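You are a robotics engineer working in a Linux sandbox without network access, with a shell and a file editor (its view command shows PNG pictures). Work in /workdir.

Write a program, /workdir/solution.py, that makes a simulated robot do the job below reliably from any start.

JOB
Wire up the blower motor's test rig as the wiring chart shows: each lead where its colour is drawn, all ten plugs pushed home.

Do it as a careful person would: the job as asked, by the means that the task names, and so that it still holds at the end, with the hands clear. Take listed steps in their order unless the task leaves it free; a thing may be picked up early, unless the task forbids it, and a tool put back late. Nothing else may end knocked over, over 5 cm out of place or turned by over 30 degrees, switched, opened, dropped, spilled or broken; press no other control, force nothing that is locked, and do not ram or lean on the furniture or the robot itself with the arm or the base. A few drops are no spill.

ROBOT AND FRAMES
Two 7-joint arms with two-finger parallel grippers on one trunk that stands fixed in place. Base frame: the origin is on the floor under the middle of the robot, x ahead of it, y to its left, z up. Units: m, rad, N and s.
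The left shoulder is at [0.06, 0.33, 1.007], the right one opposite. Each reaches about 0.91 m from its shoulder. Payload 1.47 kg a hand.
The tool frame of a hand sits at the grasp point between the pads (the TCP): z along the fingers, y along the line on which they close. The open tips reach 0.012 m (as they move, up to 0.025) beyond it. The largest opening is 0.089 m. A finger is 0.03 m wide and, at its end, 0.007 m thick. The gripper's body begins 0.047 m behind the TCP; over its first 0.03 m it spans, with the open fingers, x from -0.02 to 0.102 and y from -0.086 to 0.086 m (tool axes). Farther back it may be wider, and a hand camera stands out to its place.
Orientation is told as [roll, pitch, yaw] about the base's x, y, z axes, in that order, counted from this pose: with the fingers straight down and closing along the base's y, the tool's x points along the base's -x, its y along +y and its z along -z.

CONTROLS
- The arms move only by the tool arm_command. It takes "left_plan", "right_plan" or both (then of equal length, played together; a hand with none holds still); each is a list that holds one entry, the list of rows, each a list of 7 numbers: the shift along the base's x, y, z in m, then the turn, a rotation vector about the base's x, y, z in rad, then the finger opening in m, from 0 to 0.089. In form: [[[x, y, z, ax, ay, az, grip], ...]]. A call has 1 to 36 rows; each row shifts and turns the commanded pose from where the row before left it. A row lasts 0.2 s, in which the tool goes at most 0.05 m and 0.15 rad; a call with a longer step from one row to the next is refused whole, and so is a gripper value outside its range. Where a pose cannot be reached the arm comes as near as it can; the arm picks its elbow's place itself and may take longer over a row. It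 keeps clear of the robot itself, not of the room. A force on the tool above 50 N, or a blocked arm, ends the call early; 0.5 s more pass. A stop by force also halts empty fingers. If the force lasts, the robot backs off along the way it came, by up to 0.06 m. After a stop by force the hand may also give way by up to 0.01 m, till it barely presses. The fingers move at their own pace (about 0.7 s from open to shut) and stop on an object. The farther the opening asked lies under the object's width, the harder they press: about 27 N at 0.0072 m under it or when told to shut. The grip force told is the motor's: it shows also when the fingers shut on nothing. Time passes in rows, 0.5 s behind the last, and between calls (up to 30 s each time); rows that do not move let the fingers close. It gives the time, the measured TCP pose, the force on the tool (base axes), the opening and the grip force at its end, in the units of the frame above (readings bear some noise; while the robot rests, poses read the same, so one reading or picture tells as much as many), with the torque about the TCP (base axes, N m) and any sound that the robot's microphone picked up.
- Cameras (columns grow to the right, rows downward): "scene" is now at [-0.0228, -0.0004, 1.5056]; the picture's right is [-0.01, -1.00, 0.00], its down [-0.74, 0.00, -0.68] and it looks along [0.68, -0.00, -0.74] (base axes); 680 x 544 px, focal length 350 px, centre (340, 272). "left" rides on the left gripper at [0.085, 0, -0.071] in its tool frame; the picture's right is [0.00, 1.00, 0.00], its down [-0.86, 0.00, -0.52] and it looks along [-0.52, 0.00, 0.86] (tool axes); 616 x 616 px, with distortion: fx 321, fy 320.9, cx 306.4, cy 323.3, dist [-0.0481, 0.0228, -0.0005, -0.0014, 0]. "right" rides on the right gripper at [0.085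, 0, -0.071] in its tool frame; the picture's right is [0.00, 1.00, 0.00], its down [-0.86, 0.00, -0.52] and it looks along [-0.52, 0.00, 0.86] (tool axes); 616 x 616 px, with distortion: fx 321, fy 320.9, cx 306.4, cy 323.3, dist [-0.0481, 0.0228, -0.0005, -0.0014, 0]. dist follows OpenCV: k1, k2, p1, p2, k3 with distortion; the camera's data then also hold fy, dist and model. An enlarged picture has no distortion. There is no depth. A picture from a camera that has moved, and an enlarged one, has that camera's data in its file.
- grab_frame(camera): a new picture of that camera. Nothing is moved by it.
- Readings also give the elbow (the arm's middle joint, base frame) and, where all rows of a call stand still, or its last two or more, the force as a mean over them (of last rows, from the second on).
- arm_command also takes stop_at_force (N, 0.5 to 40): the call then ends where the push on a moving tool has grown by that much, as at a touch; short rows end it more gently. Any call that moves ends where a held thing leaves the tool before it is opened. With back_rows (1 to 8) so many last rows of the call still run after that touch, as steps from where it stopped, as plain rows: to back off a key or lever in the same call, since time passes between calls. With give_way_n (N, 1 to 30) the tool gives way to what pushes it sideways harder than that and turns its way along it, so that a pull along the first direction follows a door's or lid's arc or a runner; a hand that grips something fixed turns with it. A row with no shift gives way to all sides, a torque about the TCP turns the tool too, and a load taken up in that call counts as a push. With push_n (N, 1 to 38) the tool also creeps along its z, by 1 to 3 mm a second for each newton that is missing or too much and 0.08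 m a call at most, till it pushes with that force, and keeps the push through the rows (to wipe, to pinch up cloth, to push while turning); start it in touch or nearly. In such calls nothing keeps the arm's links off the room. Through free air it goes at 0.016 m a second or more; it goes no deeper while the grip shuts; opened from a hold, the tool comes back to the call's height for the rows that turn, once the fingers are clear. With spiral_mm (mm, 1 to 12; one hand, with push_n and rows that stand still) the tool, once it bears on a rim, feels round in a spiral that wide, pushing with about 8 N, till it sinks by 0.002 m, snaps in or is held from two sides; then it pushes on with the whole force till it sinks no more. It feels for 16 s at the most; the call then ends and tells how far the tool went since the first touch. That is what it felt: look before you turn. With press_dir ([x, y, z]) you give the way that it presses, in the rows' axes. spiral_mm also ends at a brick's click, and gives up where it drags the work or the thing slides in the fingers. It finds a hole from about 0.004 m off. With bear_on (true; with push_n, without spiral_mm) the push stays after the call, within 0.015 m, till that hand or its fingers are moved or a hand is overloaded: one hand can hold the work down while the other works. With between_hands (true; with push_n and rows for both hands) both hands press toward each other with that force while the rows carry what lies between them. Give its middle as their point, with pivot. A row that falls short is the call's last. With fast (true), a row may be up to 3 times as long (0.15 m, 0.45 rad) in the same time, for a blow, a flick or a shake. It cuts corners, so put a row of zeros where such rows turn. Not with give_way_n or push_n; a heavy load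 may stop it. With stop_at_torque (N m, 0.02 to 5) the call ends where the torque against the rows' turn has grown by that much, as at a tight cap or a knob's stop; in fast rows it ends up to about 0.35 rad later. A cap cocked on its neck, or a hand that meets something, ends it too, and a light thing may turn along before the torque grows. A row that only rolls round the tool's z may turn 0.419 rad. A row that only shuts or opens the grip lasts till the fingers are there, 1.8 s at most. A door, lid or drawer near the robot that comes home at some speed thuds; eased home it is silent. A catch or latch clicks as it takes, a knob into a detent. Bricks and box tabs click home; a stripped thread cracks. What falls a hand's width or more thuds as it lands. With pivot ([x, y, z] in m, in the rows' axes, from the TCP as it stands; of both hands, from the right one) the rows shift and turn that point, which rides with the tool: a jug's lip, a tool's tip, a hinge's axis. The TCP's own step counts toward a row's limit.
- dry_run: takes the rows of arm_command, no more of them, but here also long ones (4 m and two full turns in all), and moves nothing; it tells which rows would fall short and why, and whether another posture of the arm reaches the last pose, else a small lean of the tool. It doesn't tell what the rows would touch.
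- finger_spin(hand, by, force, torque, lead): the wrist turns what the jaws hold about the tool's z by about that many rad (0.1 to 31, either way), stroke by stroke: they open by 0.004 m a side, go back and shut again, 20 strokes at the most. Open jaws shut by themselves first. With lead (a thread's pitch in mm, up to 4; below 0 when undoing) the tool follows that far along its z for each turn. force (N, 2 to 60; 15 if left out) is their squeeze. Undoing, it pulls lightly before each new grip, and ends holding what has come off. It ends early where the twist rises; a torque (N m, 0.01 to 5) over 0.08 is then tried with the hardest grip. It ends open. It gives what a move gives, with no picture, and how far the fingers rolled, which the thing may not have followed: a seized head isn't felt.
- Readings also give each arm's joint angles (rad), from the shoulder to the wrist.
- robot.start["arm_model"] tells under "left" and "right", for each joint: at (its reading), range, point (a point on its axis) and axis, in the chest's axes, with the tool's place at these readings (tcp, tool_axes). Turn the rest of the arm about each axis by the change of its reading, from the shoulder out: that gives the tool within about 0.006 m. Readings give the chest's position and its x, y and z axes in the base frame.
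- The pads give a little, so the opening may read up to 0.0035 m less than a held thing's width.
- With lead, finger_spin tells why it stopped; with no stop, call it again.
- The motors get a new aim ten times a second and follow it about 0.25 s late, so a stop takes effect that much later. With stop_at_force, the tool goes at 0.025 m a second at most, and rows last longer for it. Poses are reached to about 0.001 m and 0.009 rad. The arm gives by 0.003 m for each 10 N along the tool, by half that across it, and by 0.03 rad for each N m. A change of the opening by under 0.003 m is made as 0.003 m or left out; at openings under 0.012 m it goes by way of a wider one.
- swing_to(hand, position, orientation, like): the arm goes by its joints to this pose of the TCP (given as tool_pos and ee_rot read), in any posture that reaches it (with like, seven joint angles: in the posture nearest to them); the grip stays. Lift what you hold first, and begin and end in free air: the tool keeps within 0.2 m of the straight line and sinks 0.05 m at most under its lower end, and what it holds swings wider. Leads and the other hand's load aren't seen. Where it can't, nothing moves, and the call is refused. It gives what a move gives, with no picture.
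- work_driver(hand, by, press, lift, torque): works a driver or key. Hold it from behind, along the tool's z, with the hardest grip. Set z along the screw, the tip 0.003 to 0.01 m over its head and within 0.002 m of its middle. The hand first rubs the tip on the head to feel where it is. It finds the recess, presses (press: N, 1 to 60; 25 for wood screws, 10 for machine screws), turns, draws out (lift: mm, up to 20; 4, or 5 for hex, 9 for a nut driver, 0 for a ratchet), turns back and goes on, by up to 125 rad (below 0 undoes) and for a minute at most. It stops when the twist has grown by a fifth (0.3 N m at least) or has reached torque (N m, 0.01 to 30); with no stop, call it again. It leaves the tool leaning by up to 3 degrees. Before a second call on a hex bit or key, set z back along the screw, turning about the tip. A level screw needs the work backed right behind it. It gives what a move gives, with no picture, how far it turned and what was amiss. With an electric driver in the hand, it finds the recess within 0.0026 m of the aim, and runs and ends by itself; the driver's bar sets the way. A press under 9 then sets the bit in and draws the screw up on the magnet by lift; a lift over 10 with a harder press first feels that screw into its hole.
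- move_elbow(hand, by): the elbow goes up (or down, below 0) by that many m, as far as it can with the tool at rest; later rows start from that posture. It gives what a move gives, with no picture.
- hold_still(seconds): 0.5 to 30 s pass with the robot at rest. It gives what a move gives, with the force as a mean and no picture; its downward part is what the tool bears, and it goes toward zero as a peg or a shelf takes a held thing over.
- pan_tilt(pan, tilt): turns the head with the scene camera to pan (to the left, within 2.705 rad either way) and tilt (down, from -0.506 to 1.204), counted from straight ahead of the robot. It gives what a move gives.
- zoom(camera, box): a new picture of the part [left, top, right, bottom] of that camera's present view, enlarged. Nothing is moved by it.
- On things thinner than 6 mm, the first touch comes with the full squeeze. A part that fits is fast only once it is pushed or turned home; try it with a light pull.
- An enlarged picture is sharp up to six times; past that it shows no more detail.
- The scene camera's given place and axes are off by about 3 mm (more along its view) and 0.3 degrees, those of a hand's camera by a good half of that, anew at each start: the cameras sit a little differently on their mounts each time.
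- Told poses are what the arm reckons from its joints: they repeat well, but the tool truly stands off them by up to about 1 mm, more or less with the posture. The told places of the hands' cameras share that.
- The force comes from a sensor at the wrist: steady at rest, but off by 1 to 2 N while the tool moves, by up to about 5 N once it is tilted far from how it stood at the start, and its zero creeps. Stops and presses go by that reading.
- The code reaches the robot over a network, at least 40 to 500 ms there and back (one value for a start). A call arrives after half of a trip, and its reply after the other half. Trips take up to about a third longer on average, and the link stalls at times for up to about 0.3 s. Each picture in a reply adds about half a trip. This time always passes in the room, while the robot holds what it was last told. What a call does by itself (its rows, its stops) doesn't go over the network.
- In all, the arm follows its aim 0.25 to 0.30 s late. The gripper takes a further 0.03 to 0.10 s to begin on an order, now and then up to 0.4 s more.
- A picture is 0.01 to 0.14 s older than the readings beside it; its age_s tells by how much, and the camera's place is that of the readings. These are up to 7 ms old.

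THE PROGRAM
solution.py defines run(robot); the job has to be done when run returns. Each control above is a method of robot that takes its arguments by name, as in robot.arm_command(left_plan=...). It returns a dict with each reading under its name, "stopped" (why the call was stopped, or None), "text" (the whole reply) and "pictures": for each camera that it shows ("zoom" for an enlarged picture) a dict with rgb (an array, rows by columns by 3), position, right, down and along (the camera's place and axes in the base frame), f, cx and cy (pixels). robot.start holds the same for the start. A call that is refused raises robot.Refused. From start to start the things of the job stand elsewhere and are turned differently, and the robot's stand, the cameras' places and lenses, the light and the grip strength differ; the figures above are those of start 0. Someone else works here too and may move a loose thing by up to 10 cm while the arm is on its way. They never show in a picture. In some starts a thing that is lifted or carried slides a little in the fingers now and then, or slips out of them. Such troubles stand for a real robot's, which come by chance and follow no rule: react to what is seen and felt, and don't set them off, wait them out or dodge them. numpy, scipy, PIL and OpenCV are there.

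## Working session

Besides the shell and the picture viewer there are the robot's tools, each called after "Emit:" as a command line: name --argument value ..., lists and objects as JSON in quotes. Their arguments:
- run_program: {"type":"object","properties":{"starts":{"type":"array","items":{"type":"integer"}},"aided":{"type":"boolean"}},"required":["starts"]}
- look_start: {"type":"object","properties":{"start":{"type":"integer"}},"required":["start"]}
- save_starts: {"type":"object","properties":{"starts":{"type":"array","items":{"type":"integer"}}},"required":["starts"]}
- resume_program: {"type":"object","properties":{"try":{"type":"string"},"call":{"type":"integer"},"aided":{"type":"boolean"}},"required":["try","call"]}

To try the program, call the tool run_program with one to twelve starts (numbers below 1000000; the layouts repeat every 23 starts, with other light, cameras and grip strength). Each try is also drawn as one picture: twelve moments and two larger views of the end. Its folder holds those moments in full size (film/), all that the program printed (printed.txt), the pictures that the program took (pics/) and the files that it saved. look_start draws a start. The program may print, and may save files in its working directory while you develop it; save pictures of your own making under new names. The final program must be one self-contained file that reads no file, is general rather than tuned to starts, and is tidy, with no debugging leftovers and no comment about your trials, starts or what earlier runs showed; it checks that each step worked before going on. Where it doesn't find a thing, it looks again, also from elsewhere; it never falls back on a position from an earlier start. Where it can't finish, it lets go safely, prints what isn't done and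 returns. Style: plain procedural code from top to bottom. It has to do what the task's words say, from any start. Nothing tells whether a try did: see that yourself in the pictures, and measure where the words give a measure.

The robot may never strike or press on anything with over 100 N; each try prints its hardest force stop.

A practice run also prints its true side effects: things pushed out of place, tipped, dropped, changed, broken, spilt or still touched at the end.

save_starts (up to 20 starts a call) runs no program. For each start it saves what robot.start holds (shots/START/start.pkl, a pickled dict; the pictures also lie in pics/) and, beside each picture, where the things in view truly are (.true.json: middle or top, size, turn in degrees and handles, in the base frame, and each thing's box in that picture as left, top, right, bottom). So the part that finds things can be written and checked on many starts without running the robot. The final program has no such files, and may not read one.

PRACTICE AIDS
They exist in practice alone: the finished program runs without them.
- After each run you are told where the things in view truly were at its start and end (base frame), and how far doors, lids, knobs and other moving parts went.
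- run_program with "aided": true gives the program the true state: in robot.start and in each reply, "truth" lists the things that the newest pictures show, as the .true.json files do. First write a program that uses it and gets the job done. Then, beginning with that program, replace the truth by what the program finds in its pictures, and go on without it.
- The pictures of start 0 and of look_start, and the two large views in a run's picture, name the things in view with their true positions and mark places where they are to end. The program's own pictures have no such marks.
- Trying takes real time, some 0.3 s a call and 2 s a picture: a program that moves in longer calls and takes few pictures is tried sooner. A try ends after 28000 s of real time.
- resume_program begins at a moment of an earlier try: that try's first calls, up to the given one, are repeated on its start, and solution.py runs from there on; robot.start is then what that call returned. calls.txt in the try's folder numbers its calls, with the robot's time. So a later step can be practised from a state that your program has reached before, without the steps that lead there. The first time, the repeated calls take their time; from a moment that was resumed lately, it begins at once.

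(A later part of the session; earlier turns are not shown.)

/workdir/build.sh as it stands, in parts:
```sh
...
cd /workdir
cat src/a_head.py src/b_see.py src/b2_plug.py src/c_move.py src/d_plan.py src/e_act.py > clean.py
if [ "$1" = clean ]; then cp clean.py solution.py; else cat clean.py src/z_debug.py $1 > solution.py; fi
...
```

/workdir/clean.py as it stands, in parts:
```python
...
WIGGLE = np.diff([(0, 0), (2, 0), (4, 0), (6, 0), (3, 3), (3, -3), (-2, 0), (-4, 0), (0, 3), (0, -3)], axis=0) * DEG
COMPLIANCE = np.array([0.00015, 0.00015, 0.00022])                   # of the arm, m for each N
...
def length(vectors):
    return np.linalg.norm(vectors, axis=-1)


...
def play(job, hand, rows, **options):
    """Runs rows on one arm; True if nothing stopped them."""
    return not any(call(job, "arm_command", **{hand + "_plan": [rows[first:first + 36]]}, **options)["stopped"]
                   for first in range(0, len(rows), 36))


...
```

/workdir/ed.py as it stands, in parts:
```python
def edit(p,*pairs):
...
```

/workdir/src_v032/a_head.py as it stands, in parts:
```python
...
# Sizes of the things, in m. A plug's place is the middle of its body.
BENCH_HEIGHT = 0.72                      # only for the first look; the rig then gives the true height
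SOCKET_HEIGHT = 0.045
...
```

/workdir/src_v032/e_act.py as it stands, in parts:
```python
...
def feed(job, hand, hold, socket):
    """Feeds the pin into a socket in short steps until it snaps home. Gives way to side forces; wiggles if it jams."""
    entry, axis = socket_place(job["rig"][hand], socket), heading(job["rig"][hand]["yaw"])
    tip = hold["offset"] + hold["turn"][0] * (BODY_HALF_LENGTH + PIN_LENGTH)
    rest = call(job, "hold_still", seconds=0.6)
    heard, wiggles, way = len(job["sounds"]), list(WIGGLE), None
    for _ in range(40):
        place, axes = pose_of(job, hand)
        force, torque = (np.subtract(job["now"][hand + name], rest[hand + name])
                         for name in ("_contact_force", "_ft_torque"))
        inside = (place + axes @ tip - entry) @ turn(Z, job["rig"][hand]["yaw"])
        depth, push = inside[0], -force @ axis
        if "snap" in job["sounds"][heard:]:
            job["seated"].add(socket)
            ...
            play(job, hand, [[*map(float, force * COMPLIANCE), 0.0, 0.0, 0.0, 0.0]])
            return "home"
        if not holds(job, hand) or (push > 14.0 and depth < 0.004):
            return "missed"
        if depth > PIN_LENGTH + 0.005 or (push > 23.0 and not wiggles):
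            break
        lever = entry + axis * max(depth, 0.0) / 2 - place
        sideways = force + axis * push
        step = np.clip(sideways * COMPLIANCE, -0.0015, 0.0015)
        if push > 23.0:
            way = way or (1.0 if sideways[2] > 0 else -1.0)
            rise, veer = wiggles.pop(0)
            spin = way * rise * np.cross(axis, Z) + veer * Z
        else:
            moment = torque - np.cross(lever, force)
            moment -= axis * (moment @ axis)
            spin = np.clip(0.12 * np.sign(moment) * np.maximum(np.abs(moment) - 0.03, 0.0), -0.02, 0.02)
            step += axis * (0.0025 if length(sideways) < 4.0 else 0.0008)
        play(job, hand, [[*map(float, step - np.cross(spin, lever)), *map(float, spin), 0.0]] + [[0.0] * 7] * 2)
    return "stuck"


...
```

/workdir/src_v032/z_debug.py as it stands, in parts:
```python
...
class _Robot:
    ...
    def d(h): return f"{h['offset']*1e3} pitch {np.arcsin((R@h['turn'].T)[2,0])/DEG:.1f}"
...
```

Emit:
resume_program --try "032_start213" --call 236

```text
start 213: the program ran to its end; ended at 524 s after 7 calls; force stops 1, the hardest at 56 N; side effects: rig black lead b is still touched; picture: runs/036_start213/film.png
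truly, at the start (base frame, m): green test lead middle [0.525, 0.359, 0.723]; green plug middle [0.549, 0.541, 0.726], turned -9.0 degrees; green plug middle [0.508, 0.177, 0.726], turned 176.0 degrees; red test lead middle [0.57, -0.219, 0.723]; red plug middle [0.53, -0.04, 0.726], turned 13.0 degrees; red plug middle [0.611, -0.398, 0.726], turned -167.0 degrees; blue test lead middle [0.592, 0.288, 0.723]; blue plug middle [0.567, 0.461, 0.726], turned 25.0 degrees; blue plug middle [0.519, 0.133, 0.726], turned 137.0 degrees; black test lead middle [0.664, -0.179, 0.723]; black plug middle [0.636, 0.003, 0.726], turned 9.0 degrees; black plug middle [0.692, -0.36, 0.726], turned -171.0 degrees; yellow test lead middle [0.665, 0.281, 0.723]; yellow plug middle [0.697, 0.462, 0.726], turned -10.0 degrees; yellow plug middle [0.632, 0.1, 0.726], turned 170.0 degrees
truly, at the end (base frame, m): green test lead middle [0.6, -0.071, 0.75]; green plug middle [0.683, 0.033, 0.765], turned -90.0 degrees; green plug middle [0.683, -0.183, 0.765], turned -90.0 degrees; red test lead middle [0.57, -0.219, 0.723]; red plug middle [0.533, -0.039, 0.726], turned 9.0 degrees; red plug middle [0.611, -0.398, 0.726], turned -167.0 degrees; blue test lead middle [0.586, -0.163, 0.748]; blue plug middle [0.683, -0.102, 0.765], turned -90.0 degrees; blue plug middle [0.683, -0.237, 0.765], turned -90.0 degrees; black test lead middle [0.54, 0.016, 0.735]; black plug middle [0.543, 0.154, 0.726], turned -40.0 degrees; black plug middle [0.683, -0.048, 0.765], turned -90.0 degrees; yellow test lead middle [0.665, 0.281, 0.723]; yellow plug middle [0.697, 0.462, 0.726], turned -10.0 degrees; yellow plug middle [0.632, 0.1, 0.726], turned 170.0 degrees
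[0.6635, -0.048, 0.7906] [-0.002, -0.075, -0.004] [-25.5, -4.8, -3.1] [0.06, -2.82, -0.56] [-0.223, 1.236, 1.192, 1.292, -1.196, 1.281, -2.173]
3 [ 0.9 -0.7  0.4  0.  34.9  0.   0. ] [0.6635, -0.0475, 0.791] [-0.007, -0.073, -0.014] [-7.1, -4.1, 1.2] [0.5, -1.33, -0.28] stopped in row 2 (right hand): the force on the tool passed its limit at 56 N (the readings are from after the stop); the commanded pose is now the measured one None
3 [  2.   -0.1  -0.6   0.  -20.  -13.    0. ] [0.6633, -0.0473, 0.7906] [-0.005, -0.084, -0.023] [-9.3, -4.9, 5.0] [-0.02, 0.25, 0.11] None None
3 [ 1.2 -1.4  1.5  0.  15.9 20.   0. ] [0.6639, -0.0475, 0.7908] [-0.006, -0.079, -0.015] [-14.9, -6.4, 5.0] [0.11, -0.33, -0.2] None None
3 [  0.3  -0.9   0.3   0.  -20.    0.3   0. ] [0.664, -0.0479, 0.7905] [-0.005, -0.087, -0.004] [-8.2, -1.7, 1.7] [0.05, 0.24, 0.0] None None
3 [ 2.6 -0.3  0.4  0.   4.4  3.3  0. ] [0.6651, -0.048, 0.7903] [-0.003, -0.093, -0.005] [-11.0, -2.0, 0.9] [0.07, 0.27, 0.0] None None
3 [ 2.5 -0.4  0.1  0.  -0.   4.7  0. ] [0.6657, -0.0478, 0.7902] [-0.005, -0.1, -0.005] [-18.2, -4.2, 2.2] [0.17, -0.56, -0.24] None snap
1 [-2.7 -0.6  0.4  0.   0.   0.   0. ] [0.6657, -0.0479, 0.7902] [-0.005, -0.1, -0.004] [-11.6, -1.7, -0.5] [0.15, -0.47, -0.12] None None
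home
 18s
```

```bash
cd /workdir && python3 - <<'E'
from ed import edit
edit('e_act.py',
("heard, wiggles, way = len(job[\"sounds\"]), list(WIGGLE), None", "heard, wiggles, lift = len(job[\"sounds\"]), list(WIGGLE), 0.0"),
("""        step = np.clip(sideways * COMPLIANCE, -0.0015, 0.0015)
        if push > 23.0:
            way = way or (1.0 if sideways[2] > 0 else -1.0)
            rise, veer = wiggles.pop(0)
            spin = way * rise * np.cross(axis, Z) + veer * Z
""", """        step = np.clip(sideways * COMPLIANCE, -0.0015, 0.0015)
        if len(wiggles) == len(WIGGLE):
            lift += sideways[2]
        if push > 23.0:
            rise, veer = wiggles.pop(0)
            spin = np.copysign(1.0, lift) * rise * np.cross(axis, Z) + veer * Z
"""),
("""        play(job, hand, [[*map(float, step - np.cross(spin, lever)), *map(float, spin), 0.0]] + [[0.0] * 7] * 2)
""", """        rows = 1 + int(length(spin) / 0.01) if push > 23.0 else 1
        row = np.r_[step - np.cross(spin, lever), spin, 0.0] / rows
        play(job, hand, [row.tolist()] * rows + [[0.0] * 7] * 2)
"""))
E
./build.sh src/x_feed2.py
```

```text
1326 clean.py
```

Emit:
resume_program --try "032_start213" --call 236

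```text
start 213: the program ran to its end; ended at 524 s after 6 calls; force stops 1, the hardest at 58 N; side effects: rig black lead b is still touched; picture: runs/037_start213/film.png
truly, at the start (base frame, m): green test lead middle [0.525, 0.359, 0.723]; green plug middle [0.549, 0.541, 0.726], turned -9.0 degrees; green plug middle [0.508, 0.177, 0.726], turned 176.0 degrees; red test lead middle [0.57, -0.219, 0.723]; red plug middle [0.53, -0.04, 0.726], turned 13.0 degrees; red plug middle [0.611, -0.398, 0.726], turned -167.0 degrees; blue test lead middle [0.592, 0.288, 0.723]; blue plug middle [0.567, 0.461, 0.726], turned 25.0 degrees; blue plug middle [0.519, 0.133, 0.726], turned 137.0 degrees; black test lead middle [0.664, -0.179, 0.723]; black plug middle [0.636, 0.003, 0.726], turned 9.0 degrees; black plug middle [0.692, -0.36, 0.726], turned -171.0 degrees; yellow test lead middle [0.665, 0.281, 0.723]; yellow plug middle [0.697, 0.462, 0.726], turned -10.0 degrees; yellow plug middle [0.632, 0.1, 0.726], turned 170.0 degrees
truly, at the end (base frame, m): green test lead middle [0.6, -0.071, 0.749]; green plug middle [0.683, 0.033, 0.765], turned -90.0 degrees; green plug middle [0.683, -0.183, 0.765], turned -90.0 degrees; red test lead middle [0.57, -0.219, 0.723]; red plug middle [0.533, -0.039, 0.726], turned 9.0 degrees; red plug middle [0.611, -0.398, 0.726], turned -167.0 degrees; blue test lead middle [0.586, -0.163, 0.748]; blue plug middle [0.683, -0.102, 0.765], turned -90.0 degrees; blue plug middle [0.683, -0.237, 0.765], turned -90.0 degrees; black test lead middle [0.54, 0.016, 0.735]; black plug middle [0.543, 0.154, 0.726], turned -40.0 degrees; black plug middle [0.683, -0.048, 0.764], turned -90.0 degrees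; yellow test lead middle [0.665, 0.281, 0.723]; yellow plug middle [0.697, 0.462, 0.726], turned -10.0 degrees; yellow plug middle [0.632, 0.1, 0.726], turned 170.0 degrees
[0.6635, -0.048, 0.7906] [-0.002, -0.075, -0.004] [-25.5, -4.8, -3.1] [0.06, -2.82, -0.56] [-0.223, 1.236, 1.192, 1.292, -1.196, 1.281, -2.173]
6 [ 0.2 -0.2  0.1  0.   8.7  0.   0. ] [0.6637, -0.0477, 0.7909] [-0.005, -0.078, -0.018] [-4.6, -2.3, 2.5] [0.08, 0.08, 0.05] stopped in row 4 (right hand): the force on the tool passed its limit at 58 N (the readings are from after the stop); the commanded pose is now the measured one None
3 [ 2.5 -0.7  0.4  0.   0.  11.4  0. ] [0.6637, -0.0478, 0.7909] [-0.005, -0.079, -0.013] [-8.4, -2.4, 1.3] [0.13, 0.12, 0.07] None None
3 [ 2.3 -0.8 -0.   0.  -5.5 14.7  0. ] [0.6644, -0.0482, 0.7905] [-0.006, -0.086, 0.005] [-14.9, -7.5, 5.6] [-0.07, 0.32, -0.23] None None
3 [ 1.  -1.1  1.4  0.   9.2  0.   0. ] [0.6646, -0.0484, 0.7905] [-0.005, -0.089, 0.008] [-14.8, -4.1, 1.6] [0.17, -0.8, -0.32] None None
3 [  2.    0.1  -0.5   0.  -20.  -18.1   0. ] [0.6655, -0.0477, 0.79] [-0.007, -0.094, -0.009] [-18.5, -5.0, 3.0] [0.09, -0.53, -0.26] None snap
1 [-2.8 -0.7  0.5  0.   0.   0.   0. ] [0.6655, -0.0479, 0.79] [-0.007, -0.096, -0.004] [-9.5, -0.5, 0.3] [0.0, -0.43, -0.09] None None
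home
 14s
```

```bash
cd /workdir && python3 - <<'E'
from ed import edit
edit('e_act.py',
("""        rows = 1 + int(length(spin) / 0.01) if push > 23.0 else 1
        row = np.r_[step - np.cross(spin, lever), spin, 0.0] / rows
        play(job, hand, [row.tolist()] * rows + [[0.0] * 7] * 2)
""", """        play(job, hand, [[*map(float, step - np.cross(spin, lever)), *map(float, spin), 0.0]] + [[0.0] * 7] * 2)
"""))
E
./build.sh src/x_feed2.py && sed -i 's/list(WIGGLE), 0.0$/list(WIGGLE), 15.0/' solution.py && grep -n "list(WIGGLE)" solution.py
```

```text
1324 clean.py
1062:    heard, wiggles, lift = len(job["sounds"]), list(WIGGLE), 15.0
```

Emit:
resume_program --try "032_start213" --call 236

```text
start 213: the program ran to its end; ended at 522 s after 5 calls; force stops 0; side effects: rig black lead b is still touched; picture: runs/038_start213/film.png
truly, at the start (base frame, m): green test lead middle [0.525, 0.359, 0.723]; green plug middle [0.549, 0.541, 0.726], turned -9.0 degrees; green plug middle [0.508, 0.177, 0.726], turned 176.0 degrees; red test lead middle [0.57, -0.219, 0.723]; red plug middle [0.53, -0.04, 0.726], turned 13.0 degrees; red plug middle [0.611, -0.398, 0.726], turned -167.0 degrees; blue test lead middle [0.592, 0.288, 0.723]; blue plug middle [0.567, 0.461, 0.726], turned 25.0 degrees; blue plug middle [0.519, 0.133, 0.726], turned 137.0 degrees; black test lead middle [0.664, -0.179, 0.723]; black plug middle [0.636, 0.003, 0.726], turned 9.0 degrees; black plug middle [0.692, -0.36, 0.726], turned -171.0 degrees; yellow test lead middle [0.665, 0.281, 0.723]; yellow plug middle [0.697, 0.462, 0.726], turned -10.0 degrees; yellow plug middle [0.632, 0.1, 0.726], turned 170.0 degrees
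truly, at the end (base frame, m): green test lead middle [0.6, -0.071, 0.749]; green plug middle [0.683, 0.033, 0.765], turned -90.0 degrees; green plug middle [0.683, -0.183, 0.765], turned -90.0 degrees; red test lead middle [0.57, -0.219, 0.723]; red plug middle [0.533, -0.039, 0.726], turned 9.0 degrees; red plug middle [0.611, -0.398, 0.726], turned -167.0 degrees; blue test lead middle [0.586, -0.163, 0.748]; blue plug middle [0.683, -0.102, 0.765], turned -90.0 degrees; blue plug middle [0.683, -0.237, 0.765], turned -90.0 degrees; black test lead middle [0.54, 0.016, 0.735]; black plug middle [0.543, 0.155, 0.726], turned -40.0 degrees; black plug middle [0.683, -0.048, 0.764], turned -90.0 degrees; yellow test lead middle [0.665, 0.281, 0.723]; yellow plug middle [0.697, 0.462, 0.726], turned -10.0 degrees; yellow plug middle [0.632, 0.1, 0.726], turned 170.0 degrees
[0.6635, -0.048, 0.7906] [-0.002, -0.075, -0.004] [-25.5, -4.8, -3.1] [0.06, -2.82, -0.56] [-0.223, 1.236, 1.192, 1.292, -1.196, 1.281, -2.173]
3 [ -0.9  -0.7  -2.    0.  -34.9   0.    0. ] [0.6635, -0.0481, 0.7906] [-0.002, -0.075, -0.004] [-23.8, -3.9, -0.5] [0.14, -1.55, -0.36] None None
3 [ -0.9  -0.5  -1.4   0.  -34.9   0.    0. ] [0.6635, -0.0483, 0.7905] [-0.001, -0.077, 0.003] [-18.2, -0.9, 1.4] [0.12, -0.56, -0.16] None None
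3 [  2.    0.3  -0.5   0.  -20.  -11.6   0. ] [0.6648, -0.0483, 0.7905] [0.003, -0.091, -0.005] [-27.0, -6.2, 6.2] [0.28, -1.55, -0.52] None None
3 [ -0.9  -0.9   0.    0.  -34.9   0.    0. ] [0.6661, -0.0483, 0.7897] [0.004, -0.107, -0.002] [-10.9, 2.1, 0.2] [0.19, 0.38, 0.11] None snap
1 [-1.6  0.4 -0.1  0.   0.   0.   0. ] [0.666, -0.0484, 0.7897] [0.004, -0.108, 0.0] [-8.5, 2.8, -0.7] [0.23, 0.38, 0.14] None None
home
 8s
```

```bash
cd /workdir && cat > t46.py <<'E'
import re,glob,numpy as np
n=0
for f in sorted(glob.glob('runs/0[23]*/log.txt')):
    if int(f[5:8])<19 or int(f[5:8])>33: continue
    cur=[]
    for l in open(f):
        m=re.search(r'  f \[(.*?)\] F \[(.*?)\] T \[(.*?)\] (?:true d(\S+) p(\S+))?',l)
        if m: cur.append((np.array(m[1].split(),float),np.array(m[2].split(),float),m[5]))
        m=re.search(r'\] feed (\w+)',l)
        if m and cur:
            n+=1
            F=np.array([c[1] for c in cur]); F=F-F[0]*[1,1,1]; push=-F[:,0]
            end=len(cur)-(2 if m[1]=='home' else 0)
            j=np.nonzero(push[:end]>23)[0]
            if len(j):
                k=j[0]; print(f[5:18],m[1],'depth',cur[k][0][0],'sum %.1f last %.1f'%(F[:k+1,2].sum(),F[k,2]),'wiggles',len(j),'steps after',end-k,'pitch',[c[2] for c in cur[k:]], 'maxF %.0f'%np.linalg.norm(F,axis=1).max())
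            cur=[]
print(n)
E
python3 t46.py
```

```text
022_start52/l home depth 12.1 sum 14.1 last 4.6 wiggles 1 steps after 1 pitch ['-2', '0', '0'] maxF 24
022_start54/l home depth 12.5 sum 18.7 last 2.4 wiggles 1 steps after 1 pitch ['-2', '0', '0'] maxF 26
022_start54/l home depth 12.4 sum 23.4 last 3.1 wiggles 1 steps after 1 pitch ['-2', '0', '0'] maxF 25
022_start54/l home depth 13.7 sum 12.8 last 3.7 wiggles 1 steps after 1 pitch ['-2', '0', '0'] maxF 25
022_start61/l home depth 13.9 sum 16.1 last 4.2 wiggles 1 steps after 2 pitch ['-3', '-1', '-1', '-1'] maxF 26
022_start63/l home depth 11.8 sum 17.5 last 3.0 wiggles 1 steps after 2 pitch ['-2', '0', '0', '0'] maxF 24
023_start54/l home depth 10.4 sum 19.6 last 3.3 wiggles 1 steps after 1 pitch ['-2', '0', '0'] maxF 27
023_start54/l home depth 12.7 sum 16.8 last 5.5 wiggles 1 steps after 1 pitch ['-2', '0', '1'] maxF 27
023_start57/l home depth 10.6 sum 10.7 last 4.4 wiggles 1 steps after 1 pitch ['-3', '0', '0'] maxF 29
023_start57/l home depth 9.6 sum 8.0 last 1.2 wiggles 2 steps after 3 pitch ['-3', '-2', '-2', '0', '0'] maxF 25
023_start67/l home depth 16.3 sum 12.8 last 6.1 wiggles 1 steps after 1 pitch ['-2', '0', '0'] maxF 28
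023_start67/l home depth 11.6 sum 25.2 last 3.5 wiggles 1 steps after 1 pitch ['-3', '0', '0'] maxF 28
023_start67/l home depth 13.5 sum 11.3 last 4.6 wiggles 1 steps after 1 pitch ['-2', '1', '1'] maxF 24
023_start67/l stuck depth 15.9 sum 22.5 last 3.5 wiggles 9 steps after 10 pitch ['5', '3', '1', '-1', '2', '2', '6', '6', '5', '5'] maxF 37
023_start67/l stuck depth 18.1 sum 14.9 last 4.4 wiggles 10 steps after 11 pitch ['2', '0', '1', '-1', '-3', '0', '0', '4', '3', '2', '2'] maxF 48
023_start74/l home depth 16.9 sum 17.7 last 5.4 wiggles 1 steps after 1 pitch ['-2', '0', '0'] maxF 28
023_start74/l home depth 12.5 sum 19.4 last 3.1 wiggles 1 steps after 1 pitch ['-2', '0', '0'] maxF 29
023_start74/l home depth 11.2 sum 18.0 last 2.6 wiggles 1 steps after 1 pitch ['-2', '0', '0'] maxF 24
028_start100/ home depth 10.8 sum 22.8 last 5.0 wiggles 1 steps after 2 pitch ['-2', '-1', '-1', '0'] maxF 24
028_start101/ home depth 11.7 sum 20.2 last 3.5 wiggles 1 steps after 1 pitch ['-2', '0', '0'] maxF 25
028_start102/ home depth 12.6 sum 21.1 last 3.5 wiggles 1 steps after 1 pitch ['-2', '0', '0'] maxF 27
028_start102/ home depth 13.5 sum 21.5 last 3.5 wiggles 1 steps after 1 pitch ['-2', '0', '0'] maxF 25
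028_start103/ home depth 14.5 sum 11.3 last 3.7 wiggles 1 steps after 1 pitch ['-2', '0', '0'] maxF 25
028_start94/l home depth 13.8 sum 22.4 last 4.4 wiggles 1 steps after 1 pitch ['-2', '0', '0'] maxF 26
028_start94/l home depth 12.6 sum 17.0 last 2.8 wiggles 1 steps after 1 pitch ['-2', '0', '0'] maxF 26
028_start94/l stuck depth 15.5 sum -10.7 last -1.0 wiggles 1 steps after 2 pitch ['0', '0'] maxF 23
028_start96/l home depth 12.1 sum 20.6 last 3.1 wiggles 5 steps after 7 pitch ['2', '3', '2', '3', '3', '0', '0', '0', '0'] maxF 28
028_start96/l home depth 13.3 sum 3.3 last 0.9 wiggles 2 steps after 4 pitch ['2', '2', '1', '2', '2', '2'] maxF 28
028_start98/l home depth 6.6 sum 12.8 last 2.5 wiggles 4 steps after 9 pitch ['5', '6', '5', '6', '6', '5', '2', '1', '0', '1', '1'] maxF 28
028_start98/l home depth 14.3 sum 11.4 last 3.0 wiggles 1 steps after 2 pitch ['2', '2', '1', '1'] maxF 24
028_start98/l home depth 13.3 sum 1.3 last 1.0 wiggles 1 steps after 3 pitch ['0', '1', '1', '1', '1'] maxF 26
029_start108/ home depth 14.4 sum 1.0 last 2.9 wiggles 1 steps after 1 pitch ['-3', '0', '0'] maxF 25
029_start109/ home depth 13.4 sum 9.4 last 1.9 wiggles 1 steps after 1 pitch ['-2', '0', '0'] maxF 26
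029_start109/ home depth 14.1 sum 15.4 last 3.3 wiggles 1 steps after 1 pitch ['-1', '1', '1'] maxF 24
029_start110/ home depth 12.9 sum 7.9 last 1.9 wiggles 1 steps after 1 pitch ['-2', '0', '0'] maxF 26
029_start110/ home depth 12.3 sum 6.9 last 3.3 wiggles 1 steps after 1 pitch ['-2', '0', '0'] maxF 29
029_start110/ home depth 13.7 sum 15.1 last 4.4 wiggles 1 steps after 1 pitch ['-1', '1', '1'] maxF 27
029_start111/ home depth 16.1 sum 4.3 last 0.5 wiggles 2 steps after 3 pitch ['0', '1', '1', '2', '2'] maxF 24
029_start111/ home depth 11.0 sum 27.0 last 4.5 wiggles 1 steps after 1 pitch ['-3', '0', '0'] maxF 29
029_start111/ home depth 5.9 sum 6.6 last 1.8 wiggles 6 steps after 10 pitch ['5', '6', '5', '6', '7', '4', '4', '3', '2', '-2', '-1', '-1'] maxF 30
029_start113/ home depth 12.0 sum 13.2 last 4.4 wiggles 1 steps after 1 pitch ['-2', '0', '0'] maxF 24
031_start124/ home depth 12.0 sum 4.1 last 1.6 wiggles 1 steps after 2 pitch ['-2', '0', '-1', '0'] maxF 25
031_start136/ home depth 13.8 sum 20.5 last 1.4 wiggles 1 steps after 1 pitch ['-2', '0', '0'] maxF 26
031_start137/ home depth 13.5 sum 16.4 last 3.0 wiggles 1 steps after 1 pitch ['-2', '0', '0'] maxF 27
033_start213/ home depth 14.0 sum 22.6 last 3.5 wiggles 1 steps after 1 pitch ['-2', '0', '0'] maxF 26
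500
```

```bash
cd /workdir && python3 - <<'E'
from ed import edit
edit('a_head.py', ("# only for the first look; the rig then gives the true height", "# rough; the true height is felt by each hand"))
E
./build.sh clean && diff clean_v032.py solution.py; cp -r src src_v039
```

```text
1324 clean.py
18c18
< BENCH_HEIGHT = 0.72                      # only for the first look; the rig then gives the true height
---
> BENCH_HEIGHT = 0.72                      # rough; the true height is felt by each hand
1062c1062
<     heard, wiggles, way = len(job["sounds"]), list(WIGGLE), None
---
>     heard, wiggles, lift = len(job["sounds"]), list(WIGGLE), 0.0
1080a1081,1082
>         if len(wiggles) == len(WIGGLE):
>             lift += sideways[2]
1082d1083
<             way = way or (1.0 if sideways[2] > 0 else -1.0)
1084c1085
<             spin = way * rise * np.cross(axis, Z) + veer * Z
---
>             spin = np.copysign(1.0, lift) * rise * np.cross(axis, Z) + veer * Z
```

Emit:
run_program --starts '[1001,1002,1003,1004,1005,1006,1007,1008,1009,1010,1011,1012]'

```text
start 1001: the program ran to its end; ended at 1546 s after 702 calls; force stops 0; side effects: none; picture: runs/039_start1001/film.png
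truly, at the start (base frame, m): green test lead middle [0.634, 0.032, 0.724]; green plug middle [0.639, 0.215, 0.726], turned 1.0 degrees; green plug middle [0.626, -0.151, 0.726], turned 178.0 degrees; red test lead middle [0.525, -0.289, 0.723]; red plug middle [0.51, -0.107, 0.726], turned 5.0 degrees; red plug middle [0.542, -0.472, 0.726], turned -175.0 degrees; blue test lead middle [0.566, 0.133, 0.723]; blue plug middle [0.574, 0.316, 0.726], turned -2.0 degrees; blue plug middle [0.559, -0.051, 0.726], turned 178.0 degrees; black test lead middle [0.584, -0.338, 0.723]; black plug middle [0.584, -0.155, 0.726], turned 0.0 degrees; black plug middle [0.584, -0.522, 0.726], turned 180.0 degrees; yellow test lead middle [0.619, 0.118, 0.724]; yellow plug middle [0.619, 0.299, 0.726], turned -5.0 degrees; yellow plug middle [0.616, -0.062, 0.726], turned 174.0 degrees
truly, at the end (base frame, m): green test lead middle [0.6, -0.226, 0.749]; green plug middle [0.683, -0.333, 0.765], turned -90.0 degrees; green plug middle [0.683, -0.117, 0.765], turned -90.0 degrees; red test lead middle [0.587, 0.144, 0.747]; red plug middle [0.683, 0.207, 0.765], turned -90.0 degrees; red plug middle [0.683, 0.072, 0.765], turned -90.0 degrees; blue test lead middle [0.624, -0.354, 0.756]; blue plug middle [0.683, -0.252, 0.765], turned -90.0 degrees; blue plug middle [0.683, -0.387, 0.765], turned -90.0 degrees; black test lead middle [0.6, -0.083, 0.753]; black plug middle [0.683, -0.198, 0.765], turned 171.0 degrees; black plug middle [0.683, 0.018, 0.765], turned -90.0 degrees; yellow test lead middle [0.603, 0.04, 0.748]; yellow plug middle [0.683, 0.153, 0.765], turned -98.0 degrees; yellow plug middle [0.683, -0.063, 0.765], turned -90.0 degrees
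All ten plugs are home.

start 1002: the program ran to its end; ended at 996 s after 476 calls; force stops 0; side effects: none; picture: runs/039_start1002/film.png
truly, at the start (base frame, m): green test lead middle [0.633, 0.156, 0.723]; green plug middle [0.651, 0.339, 0.726], turned -6.0 degrees; green plug middle [0.614, -0.026, 0.726], turned 174.0 degrees; red test lead middle [0.566, -0.142, 0.723]; red plug middle [0.52, 0.036, 0.726], turned 15.0 degrees; red plug middle [0.614, -0.319, 0.726], turned -163.0 degrees; blue test lead middle [0.577, 0.213, 0.723]; blue plug middle [0.584, 0.396, 0.726], turned -2.0 degrees; blue plug middle [0.57, 0.029, 0.726], turned 178.0 degrees; black test lead middle [0.602, -0.289, 0.723]; black plug middle [0.645, -0.11, 0.726], turned -13.0 degrees; black plug middle [0.559, -0.467, 0.726], turned 167.0 degrees; yellow test lead middle [0.67, 0.249, 0.723]; yellow plug middle [0.693, 0.431, 0.726], turned -7.0 degrees; yellow plug middle [0.647, 0.067, 0.726], turned 173.0 degrees
truly, at the end (base frame, m): green test lead middle [0.6, -0.125, 0.748]; green plug middle [0.683, -0.017, 0.765], turned -90.0 degrees; green plug middle [0.683, -0.233, 0.765], turned -90.0 degrees; red test lead middle [0.587, 0.244, 0.745]; red plug middle [0.683, 0.172, 0.765], turned -90.0 degrees; red plug middle [0.683, 0.307, 0.765], turned -90.0 degrees; blue test lead middle [0.586, -0.221, 0.746]; blue plug middle [0.683, -0.152, 0.765], turned -90.0 degrees; blue plug middle [0.683, -0.287, 0.765], turned -90.0 degrees; black test lead middle [0.599, 0.01, 0.751]; black plug middle [0.683, 0.118, 0.765], turned -90.0 degrees; black plug middle [0.683, -0.098, 0.765], turned -90.0 degrees; yellow test lead middle [0.599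, 0.152, 0.755]; yellow plug middle [0.683, 0.253, 0.765], turned -90.0 degrees; yellow plug middle [0.683, 0.037, 0.765], turned -98.0 degrees
All ten plugs are home.

start 1003: the program ran to its end; ended at 1189 s after 532 calls; force stops 0; side effects: none; picture: runs/039_start1003/film.png
truly, at the start (base frame, m): green test lead middle [0.569, 0.15, 0.723]; green plug middle [0.52, 0.327, 0.726], turned 15.0 degrees; green plug middle [0.618, -0.026, 0.726], turned -165.0 degrees; red test lead middle [0.611, -0.278, 0.723]; red plug middle [0.61, -0.095, 0.726], turned 0.0 degrees; red plug middle [0.613, -0.462, 0.726], turned -180.0 degrees; blue test lead middle [0.657, 0.258, 0.723]; blue plug middle [0.655, 0.442, 0.726], turned 1.0 degrees; blue plug middle [0.659, 0.075, 0.726], turned -179.0 degrees; black test lead middle [0.538, -0.168, 0.723]; black plug middle [0.531, 0.016, 0.726], turned 2.0 degrees; black plug middle [0.544, -0.351, 0.726], turned -178.0 degrees; yellow test lead middle [0.628, 0.307, 0.723]; yellow plug middle [0.627, 0.491, 0.726], turned 0.0 degrees; yellow plug middle [0.629, 0.124, 0.726], turned -180.0 degrees
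truly, at the end (base frame, m): green test lead middle [0.599, -0.125, 0.749]; green plug middle [0.683, -0.017, 0.765], turned -90.0 degrees; red test lead middle [0.586, 0.24, 0.749]; red plug middle [0.683, 0.172, 0.765], turned -90.0 degrees; blue test lead middle [0.586, -0.214, 0.75]; blue plug middle [0.683, -0.287, 0.765], turned 107.0 degrees; black test lead middle [0.599, 0.01, 0.751]; black plug middle [0.683, 0.118, 0.765], turned -90.0 degrees; yellow test lead middle [0.598, 0.145, 0.752]; yellow plug middle [0.683, 0.037, 0.765], turned -90.0 degrees
All ten plugs are home.

start 1004: the program ran to its end; ended at 905 s after 458 calls; force stops 0; side effects: none; picture: runs/039_start1004/film.png
truly, at the start (base frame, m): green test lead middle [0.632, 0.14, 0.723]; green plug middle [0.653, 0.322, 0.726], turned -7.0 degrees; green plug middle [0.612, -0.042, 0.726], turned 174.0 degrees; red test lead middle [0.63, -0.291, 0.723]; red plug middle [0.659, -0.11, 0.726], turned -9.0 degrees; red plug middle [0.603, -0.472, 0.726], turned 171.0 degrees; blue test lead middle [0.544, 0.217, 0.723]; blue plug middle [0.564, 0.4, 0.726], turned -6.0 degrees; blue plug middle [0.523, 0.035, 0.726], turned 173.0 degrees; black test lead middle [0.558, -0.271, 0.723]; black plug middle [0.576, -0.088, 0.726], turned -6.0 degrees; black plug middle [0.54, -0.453, 0.726], turned 174.0 degrees; yellow test lead middle [0.652, 0.253, 0.723]; yellow plug middle [0.64, 0.436, 0.726], turned 4.0 degrees; yellow plug middle [0.665, 0.07, 0.726], turned -176.0 degrees
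truly, at the end (base frame, m): green test lead middle [0.6, -0.125, 0.748]; green plug middle [0.683, -0.017, 0.765], turned -90.0 degrees; green plug middle [0.683, -0.233, 0.765], turned -90.0 degrees; red test lead middle [0.586, 0.24, 0.749]; red plug middle [0.683, 0.307, 0.765], turned 80.0 degrees; red plug middle [0.684, 0.172, 0.765], turned -90.0 degrees; blue test lead middle [0.586, -0.222, 0.745]; blue plug middle [0.684, -0.152, 0.765], turned -90.0 degrees; blue plug middle [0.683, -0.287, 0.765], turned -90.0 degrees; black test lead middle [0.599, 0.01, 0.751]; black plug middle [0.683, 0.118, 0.765], turned -90.0 degrees; black plug middle [0.683, -0.098, 0.765], turned -90.0 degrees; yellow test lead middle [0.598, 0.145, 0.752]; yellow plug middle [0.683, 0.037, 0.765], turned -90.0 degrees; yellow plug middle [0.683, 0.253, 0.765], turned -90.0 degrees
All ten plugs are home.

start 1005: the program ran to its end; ended at 1154 s after 492 calls; force stops 0; side effects: none; picture: runs/039_start1005/film.png
truly, at the start (base frame, m): green test lead middle [0.535, 0.217, 0.723]; green plug middle [0.533, 0.4, 0.726], turned 1.0 degrees; green plug middle [0.538, 0.033, 0.726], turned -179.0 degrees; red test lead middle [0.596, -0.21, 0.723]; red plug middle [0.657, -0.037, 0.726], turned -18.0 degrees; red plug middle [0.536, -0.383, 0.726], turned 161.0 degrees; blue test lead middle [0.572, 0.22, 0.723]; blue plug middle [0.577, 0.404, 0.726], turned -1.0 degrees; blue plug middle [0.568, 0.037, 0.726], turned 179.0 degrees; black test lead middle [0.647, -0.236, 0.724]; black plug middle [0.6, -0.058, 0.726], turned 18.0 degrees; black plug middle [0.683, -0.415, 0.726], turned -169.0 degrees; yellow test lead middle [0.659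, 0.294, 0.723]; yellow plug middle [0.711, 0.47, 0.726], turned -16.0 degrees; yellow plug middle [0.607, 0.118, 0.726], turned 164.0 degrees
truly, at the end (base frame, m): green test lead middle [0.6, -0.121, 0.75]; green plug middle [0.683, -0.017, 0.765], turned -90.0 degrees; green plug middle [0.683, -0.233, 0.765], turned -90.0 degrees; red test lead middle [0.586, 0.241, 0.749]; red plug middle [0.683, 0.307, 0.765], turned -64.0 degrees; red plug middle [0.683, 0.172, 0.765], turned -90.0 degrees; blue test lead middle [0.587, -0.214, 0.748]; blue plug middle [0.683, -0.287, 0.765], turned -90.0 degrees; blue plug middle [0.683, -0.152, 0.765], turned -90.0 degrees; black test lead middle [0.599, 0.01, 0.753]; black plug middle [0.683, 0.118, 0.765], turned -90.0 degrees; black plug middle [0.683, -0.098, 0.765], turned -90.0 degrees; yellow test lead middle [0.601, 0.152, 0.751]; yellow plug middle [0.683, 0.253, 0.765], turned -90.0 degrees; yellow plug middle [0.683, 0.037, 0.765], turned -90.0 degrees
All ten plugs are home.

start 1006: the program ran to its end; ended at 1010 s after 462 calls; force stops 0; side effects: none; picture: runs/039_start1006/film.png
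truly, at the start (base frame, m): green test lead middle [0.553, 0.309, 0.723]; green plug middle [0.573, 0.491, 0.726], turned -6.0 degrees; green plug middle [0.533, 0.127, 0.726], turned 174.0 degrees; red test lead middle [0.643, -0.295, 0.723]; red plug middle [0.635, -0.112, 0.726], turned 3.0 degrees; red plug middle [0.651, -0.479, 0.726], turned -177.0 degrees; blue test lead middle [0.666, 0.323, 0.723]; blue plug middle [0.684, 0.505, 0.726], turned -6.0 degrees; blue plug middle [0.648, 0.14, 0.726], turned 174.0 degrees; black test lead middle [0.574, -0.277, 0.723]; black plug middle [0.585, -0.093, 0.726], turned -3.0 degrees; black plug middle [0.563, -0.46, 0.726], turned 176.0 degrees; yellow test lead middle [0.622, 0.284, 0.723]; yellow plug middle [0.641, 0.467, 0.726], turned -6.0 degrees; yellow plug middle [0.604, 0.101, 0.726], turned 174.0 degrees
truly, at the end (base frame, m): green test lead middle [0.6, -0.121, 0.751]; green plug middle [0.683, -0.017, 0.765], turned -90.0 degrees; green plug middle [0.683, -0.233, 0.765], turned -90.0 degrees; red test lead middle [0.586, 0.241, 0.749]; red plug middle [0.683, 0.307, 0.765], turned -86.0 degrees; red plug middle [0.683, 0.172, 0.765], turned -90.0 degrees; blue test lead middle [0.586, -0.214, 0.75]; blue plug middle [0.683, -0.152, 0.765], turned -90.0 degrees; blue plug middle [0.683, -0.287, 0.765], turned -72.0 degrees; black test lead middle [0.601, 0.015, 0.75]; black plug middle [0.683, 0.118, 0.765], turned -90.0 degrees; yellow test lead middle [0.598, 0.146, 0.752]; yellow plug middle [0.683, 0.037, 0.765], turned -90.0 degrees; yellow plug middle [0.683, 0.253, 0.765], turned -90.0 degrees
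All ten plugs are home.

start 1007: the program ran to its end; ended at 961 s after 464 calls; force stops 0; side effects: none; picture: runs/039_start1007/film.png
truly, at the start (base frame, m): green test lead middle [0.522, 0.24, 0.723]; green plug middle [0.523, 0.423, 0.726], turned 0.0 degrees; green plug middle [0.522, 0.056, 0.726], turned 180.0 degrees; red test lead middle [0.625, -0.294, 0.723]; red plug middle [0.614, -0.115, 0.726], turned -5.0 degrees; red plug middle [0.624, -0.471, 0.726], turned 165.0 degrees; blue test lead middle [0.677, 0.292, 0.723]; blue plug middle [0.704, 0.474, 0.726], turned -8.0 degrees; blue plug middle [0.65, 0.11, 0.726], turned 172.0 degrees; black test lead middle [0.637, -0.221, 0.724]; black plug middle [0.628, -0.039, 0.726], turned 10.0 degrees; black plug middle [0.597, -0.396, 0.726], turned 158.0 degrees; yellow test lead middle [0.598, 0.239, 0.723]; yellow plug middle [0.607, 0.422, 0.726], turned -3.0 degrees; yellow plug middle [0.589, 0.055, 0.726], turned 177.0 degrees
truly, at the end (base frame, m): green test lead middle [0.6, -0.121, 0.752]; green plug middle [0.683, -0.233, 0.765], turned -90.0 degrees; green plug middle [0.683, -0.017, 0.765], turned -90.0 degrees; red test lead middle [0.586, 0.24, 0.749]; red plug middle [0.683, 0.307, 0.765], turned -81.0 degrees; red plug middle [0.683, 0.172, 0.765], turned -90.0 degrees; blue test lead middle [0.586, -0.214, 0.75]; blue plug middle [0.683, -0.287, 0.765], turned -119.0 degrees; black test lead middle [0.6, 0.014, 0.752]; black plug middle [0.683, 0.118, 0.765], turned -90.0 degrees; yellow test lead middle [0.6, 0.15, 0.752]; yellow plug middle [0.683, 0.253, 0.765], turned -90.0 degrees; yellow plug middle [0.683, 0.037, 0.765], turned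 -90.0 degrees
All ten plugs are home.

start 1008: the program ran to its end; ended at 1034 s after 496 calls; force stops 0; side effects: none; picture: runs/039_start1008/film.png
truly, at the start (base frame, m): green test lead middle [0.594, 0.396, 0.724]; green plug middle [0.507, 0.556, 0.726], turned 28.0 degrees; green plug middle [0.657, 0.227, 0.726], turned -170.0 degrees; red test lead middle [0.665, -0.176, 0.723]; red plug middle [0.643, 0.006, 0.726], turned 7.0 degrees; red plug middle [0.688, -0.358, 0.726], turned -173.0 degrees; blue test lead middle [0.668, 0.277, 0.723]; blue plug middle [0.68, 0.46, 0.726], turned -4.0 degrees; blue plug middle [0.656, 0.094, 0.726], turned 176.0 degrees; black test lead middle [0.552, -0.101, 0.723]; black plug middle [0.512, 0.079, 0.726], turned 13.0 degrees; black plug middle [0.592, -0.28, 0.726], turned -167.0 degrees; yellow test lead middle [0.595, 0.331, 0.723]; yellow plug middle [0.585, 0.512, 0.726], turned -1.0 degrees; yellow plug middle [0.624, 0.149, 0.726], turned -172.0 degrees
truly, at the end (base frame, m): green test lead middle [0.6, -0.071, 0.75]; green plug middle [0.683, 0.033, 0.765], turned -90.0 degrees; green plug middle [0.683, -0.183, 0.765], turned -90.0 degrees; red test lead middle [0.631, 0.327, 0.757]; red plug middle [0.683, 0.357, 0.765], turned -90.0 degrees; red plug middle [0.683, 0.222, 0.765], turned -90.0 degrees; blue test lead middle [0.586, -0.164, 0.747]; blue plug middle [0.683, -0.102, 0.765], turned -90.0 degrees; blue plug middle [0.683, -0.237, 0.765], turned -90.0 degrees; black test lead middle [0.599, 0.06, 0.749]; black plug middle [0.682, 0.168, 0.765], turned -90.0 degrees; black plug middle [0.683, -0.048, 0.765], turned -90.0 degrees; yellow test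 lead middle [0.599, 0.195, 0.751]; yellow plug middle [0.683, 0.087, 0.765], turned -90.0 degrees; yellow plug middle [0.684, 0.303, 0.765], turned -90.0 degrees
All ten plugs are home.

start 1009: the program ran to its end; ended at 988 s after 487 calls; force stops 0; side effects: none; picture: runs/039_start1009/film.png
truly, at the start (base frame, m): green test lead middle [0.53, 0.232, 0.723]; green plug middle [0.527, 0.415, 0.726], turned 1.0 degrees; green plug middle [0.533, 0.048, 0.726], turned -179.0 degrees; red test lead middle [0.659, -0.223, 0.723]; red plug middle [0.619, -0.044, 0.726], turned 13.0 degrees; red plug middle [0.699, -0.402, 0.726], turned -167.0 degrees; blue test lead middle [0.579, 0.245, 0.723]; blue plug middle [0.578, 0.428, 0.726], turned 0.0 degrees; blue plug middle [0.58, 0.061, 0.726], turned -180.0 degrees; black test lead middle [0.631, -0.289, 0.723]; black plug middle [0.605, -0.107, 0.726], turned 8.0 degrees; black plug middle [0.657, -0.471, 0.726], turned -172.0 degrees; yellow test lead middle [0.669, 0.262, 0.723]; yellow plug middle [0.704, 0.443, 0.726], turned -11.0 degrees; yellow plug middle [0.634, 0.082, 0.726], turned 169.0 degrees
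truly, at the end (base frame, m): green test lead middle [0.601, -0.121, 0.75]; green plug middle [0.683, -0.233, 0.765], turned -90.0 degrees; green plug middle [0.683, -0.017, 0.765], turned -90.0 degrees; red test lead middle [0.586, 0.24, 0.749]; red plug middle [0.683, 0.307, 0.765], turned -59.0 degrees; red plug middle [0.683, 0.172, 0.765], turned -90.0 degrees; blue test lead middle [0.585, -0.214, 0.75]; blue plug middle [0.683, -0.152, 0.765], turned -90.0 degrees; blue plug middle [0.683, -0.287, 0.765], turned -99.0 degrees; black test lead middle [0.598, 0.011, 0.752]; black plug middle [0.683, 0.118, 0.765], turned -90.0 degrees; black plug middle [0.683, -0.098, 0.765], turned -90.0 degrees; yellow test lead middle [0.598, 0.145, 0.752]; yellow plug middle [0.683, 0.037, 0.765], turned -90.0 degrees; yellow plug middle [0.683, 0.253, 0.765], turned -90.0 degrees
All ten plugs are home.

start 1010: the program ran to its end; ended at 934 s after 485 calls; force stops 0; side effects: none; picture: runs/039_start1010/film.png
truly, at the start (base frame, m): green test lead middle [0.633, 0.037, 0.723]; green plug middle [0.641, 0.221, 0.726], turned -3.0 degrees; green plug middle [0.623, -0.146, 0.726], turned 175.0 degrees; red test lead middle [0.636, -0.198, 0.723]; red plug middle [0.656, -0.015, 0.726], turned -6.0 degrees; red plug middle [0.612, -0.38, 0.726], turned 173.0 degrees; blue test lead middle [0.566, 0.199, 0.724]; blue plug middle [0.565, 0.383, 0.726], turned 1.0 degrees; blue plug middle [0.57, 0.016, 0.726], turned -176.0 degrees; black test lead middle [0.562, -0.313, 0.723]; black plug middle [0.563, -0.129, 0.726], turned 0.0 degrees; black plug middle [0.561, -0.496, 0.726], turned 180.0 degrees; yellow test lead middle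 [0.571, 0.102, 0.723]; yellow plug middle [0.549, 0.284, 0.726], turned 7.0 degrees; yellow plug middle [0.594, -0.08, 0.726], turned -173.0 degrees
truly, at the end (base frame, m): green test lead middle [0.599, -0.224, 0.752]; green plug middle [0.683, -0.117, 0.765], turned -90.0 degrees; green plug middle [0.683, -0.333, 0.765], turned -90.0 degrees; red test lead middle [0.586, 0.143, 0.748]; red plug middle [0.683, 0.207, 0.765], turned -90.0 degrees; red plug middle [0.683, 0.072, 0.765], turned -90.0 degrees; blue test lead middle [0.586, -0.313, 0.75]; blue plug middle [0.683, -0.387, 0.765], turned -90.0 degrees; blue plug middle [0.683, -0.252, 0.765], turned -90.0 degrees; black test lead middle [0.598, -0.09, 0.753]; black plug middle [0.683, 0.018, 0.765], turned -90.0 degrees; black plug middle [0.683, -0.198, 0.765], turned -90.0 degrees; yellow test lead middle [0.6, 0.05, 0.751]; yellow plug middle [0.683, -0.063, 0.765], turned -90.0 degrees; yellow plug middle [0.683, 0.153, 0.765], turned -90.0 degrees
All ten plugs are home.

start 1011: the program ran to its end; ended at 1009 s after 502 calls; force stops 0; side effects: none; picture: runs/039_start1011/film.png
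truly, at the start (base frame, m): green test lead middle [0.589, 0.465, 0.723]; green plug middle [0.526, 0.637, 0.726], turned 19.0 degrees; green plug middle [0.676, 0.304, 0.726], turned -146.0 degrees; red test lead middle [0.634, -0.169, 0.723]; red plug middle [0.654, 0.014, 0.726], turned -6.0 degrees; red plug middle [0.617, -0.351, 0.726], turned 177.0 degrees; blue test lead middle [0.56, 0.352, 0.723]; blue plug middle [0.538, 0.534, 0.726], turned 7.0 degrees; blue plug middle [0.582, 0.17, 0.726], turned -173.0 degrees; black test lead middle [0.598, -0.1, 0.723]; black plug middle [0.552, 0.078, 0.726], turned 14.0 degrees; black plug middle [0.645, -0.277, 0.726], turned -163.0 degrees; yellow test lead middle [0.622, 0.379, 0.724]; yellow plug middle [0.596, 0.56, 0.726], turned 9.0 degrees; yellow plug middle [0.657, 0.199, 0.726], turned -168.0 degrees
truly, at the end (base frame, m): green test lead middle [0.6, -0.021, 0.752]; green plug middle [0.683, 0.083, 0.765], turned -90.0 degrees; green plug middle [0.683, -0.133, 0.765], turned -90.0 degrees; red test lead middle [0.585, 0.344, 0.75]; red plug middle [0.682, 0.407, 0.765], turned -90.0 degrees; red plug middle [0.683, 0.272, 0.765], turned -90.0 degrees; blue test lead middle [0.586, -0.114, 0.748]; blue plug middle [0.683, -0.052, 0.765], turned -90.0 degrees; blue plug middle [0.683, -0.187, 0.765], turned -90.0 degrees; black test lead middle [0.6, 0.115, 0.75]; black plug middle [0.682, 0.218, 0.765], turned -90.0 degrees; black plug middle [0.684, 0.002, 0.765], turned -90.0 degrees; yellow test lead middle [0.599, 0.25, 0.754]; yellow plug middle [0.683, 0.353, 0.765], turned -90.0 degrees; yellow plug middle [0.683, 0.137, 0.765], turned -90.0 degrees
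All ten plugs are home.

start 1012: the program ran to its end; ended at 976 s after 452 calls; force stops 0; side effects: none; picture: runs/039_start1012/film.png
truly, at the start (base frame, m): green test lead middle [0.66, 0.305, 0.723]; green plug middle [0.671, 0.488, 0.726], turned -4.0 degrees; green plug middle [0.647, 0.122, 0.726], turned 176.0 degrees; red test lead middle [0.563, -0.138, 0.723]; red plug middle [0.522, 0.041, 0.726], turned 13.0 degrees; red plug middle [0.604, -0.316, 0.726], turned -167.0 degrees; blue test lead middle [0.639, 0.173, 0.723]; blue plug middle [0.678, 0.352, 0.726], turned -17.0 degrees; blue plug middle [0.612, -0.009, 0.726], turned 173.0 degrees; black test lead middle [0.57, -0.241, 0.723]; black plug middle [0.548, -0.059, 0.726], turned 6.0 degrees; black plug middle [0.593, -0.423, 0.726], turned -173.0 degrees; yellow test lead middle [0.572, 0.251, 0.723]; yellow plug middle [0.555, 0.434, 0.726], turned 5.0 degrees; yellow plug middle [0.589, 0.069, 0.726], turned -175.0 degrees
truly, at the end (base frame, m): green test lead middle [0.599, -0.121, 0.753]; green plug middle [0.683, -0.017, 0.765], turned -90.0 degrees; green plug middle [0.683, -0.233, 0.765], turned -90.0 degrees; red test lead middle [0.588, 0.249, 0.744]; red plug middle [0.683, 0.307, 0.765], turned -90.0 degrees; red plug middle [0.683, 0.172, 0.765], turned -90.0 degrees; blue test lead middle [0.587, -0.213, 0.746]; blue plug middle [0.683, -0.287, 0.765], turned -90.0 degrees; blue plug middle [0.683, -0.152, 0.765], turned -90.0 degrees; black test lead middle [0.6, 0.014, 0.751]; black plug middle [0.683, 0.118, 0.765], turned -90.0 degrees; yellow test lead middle [0.599, 0.152, 0.754]; yellow plug middle [0.684, 0.253, 0.765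], turned -90.0 degrees; yellow plug middle [0.683, 0.037, 0.765], turned -100.0 degrees
All ten plugs are home.
```

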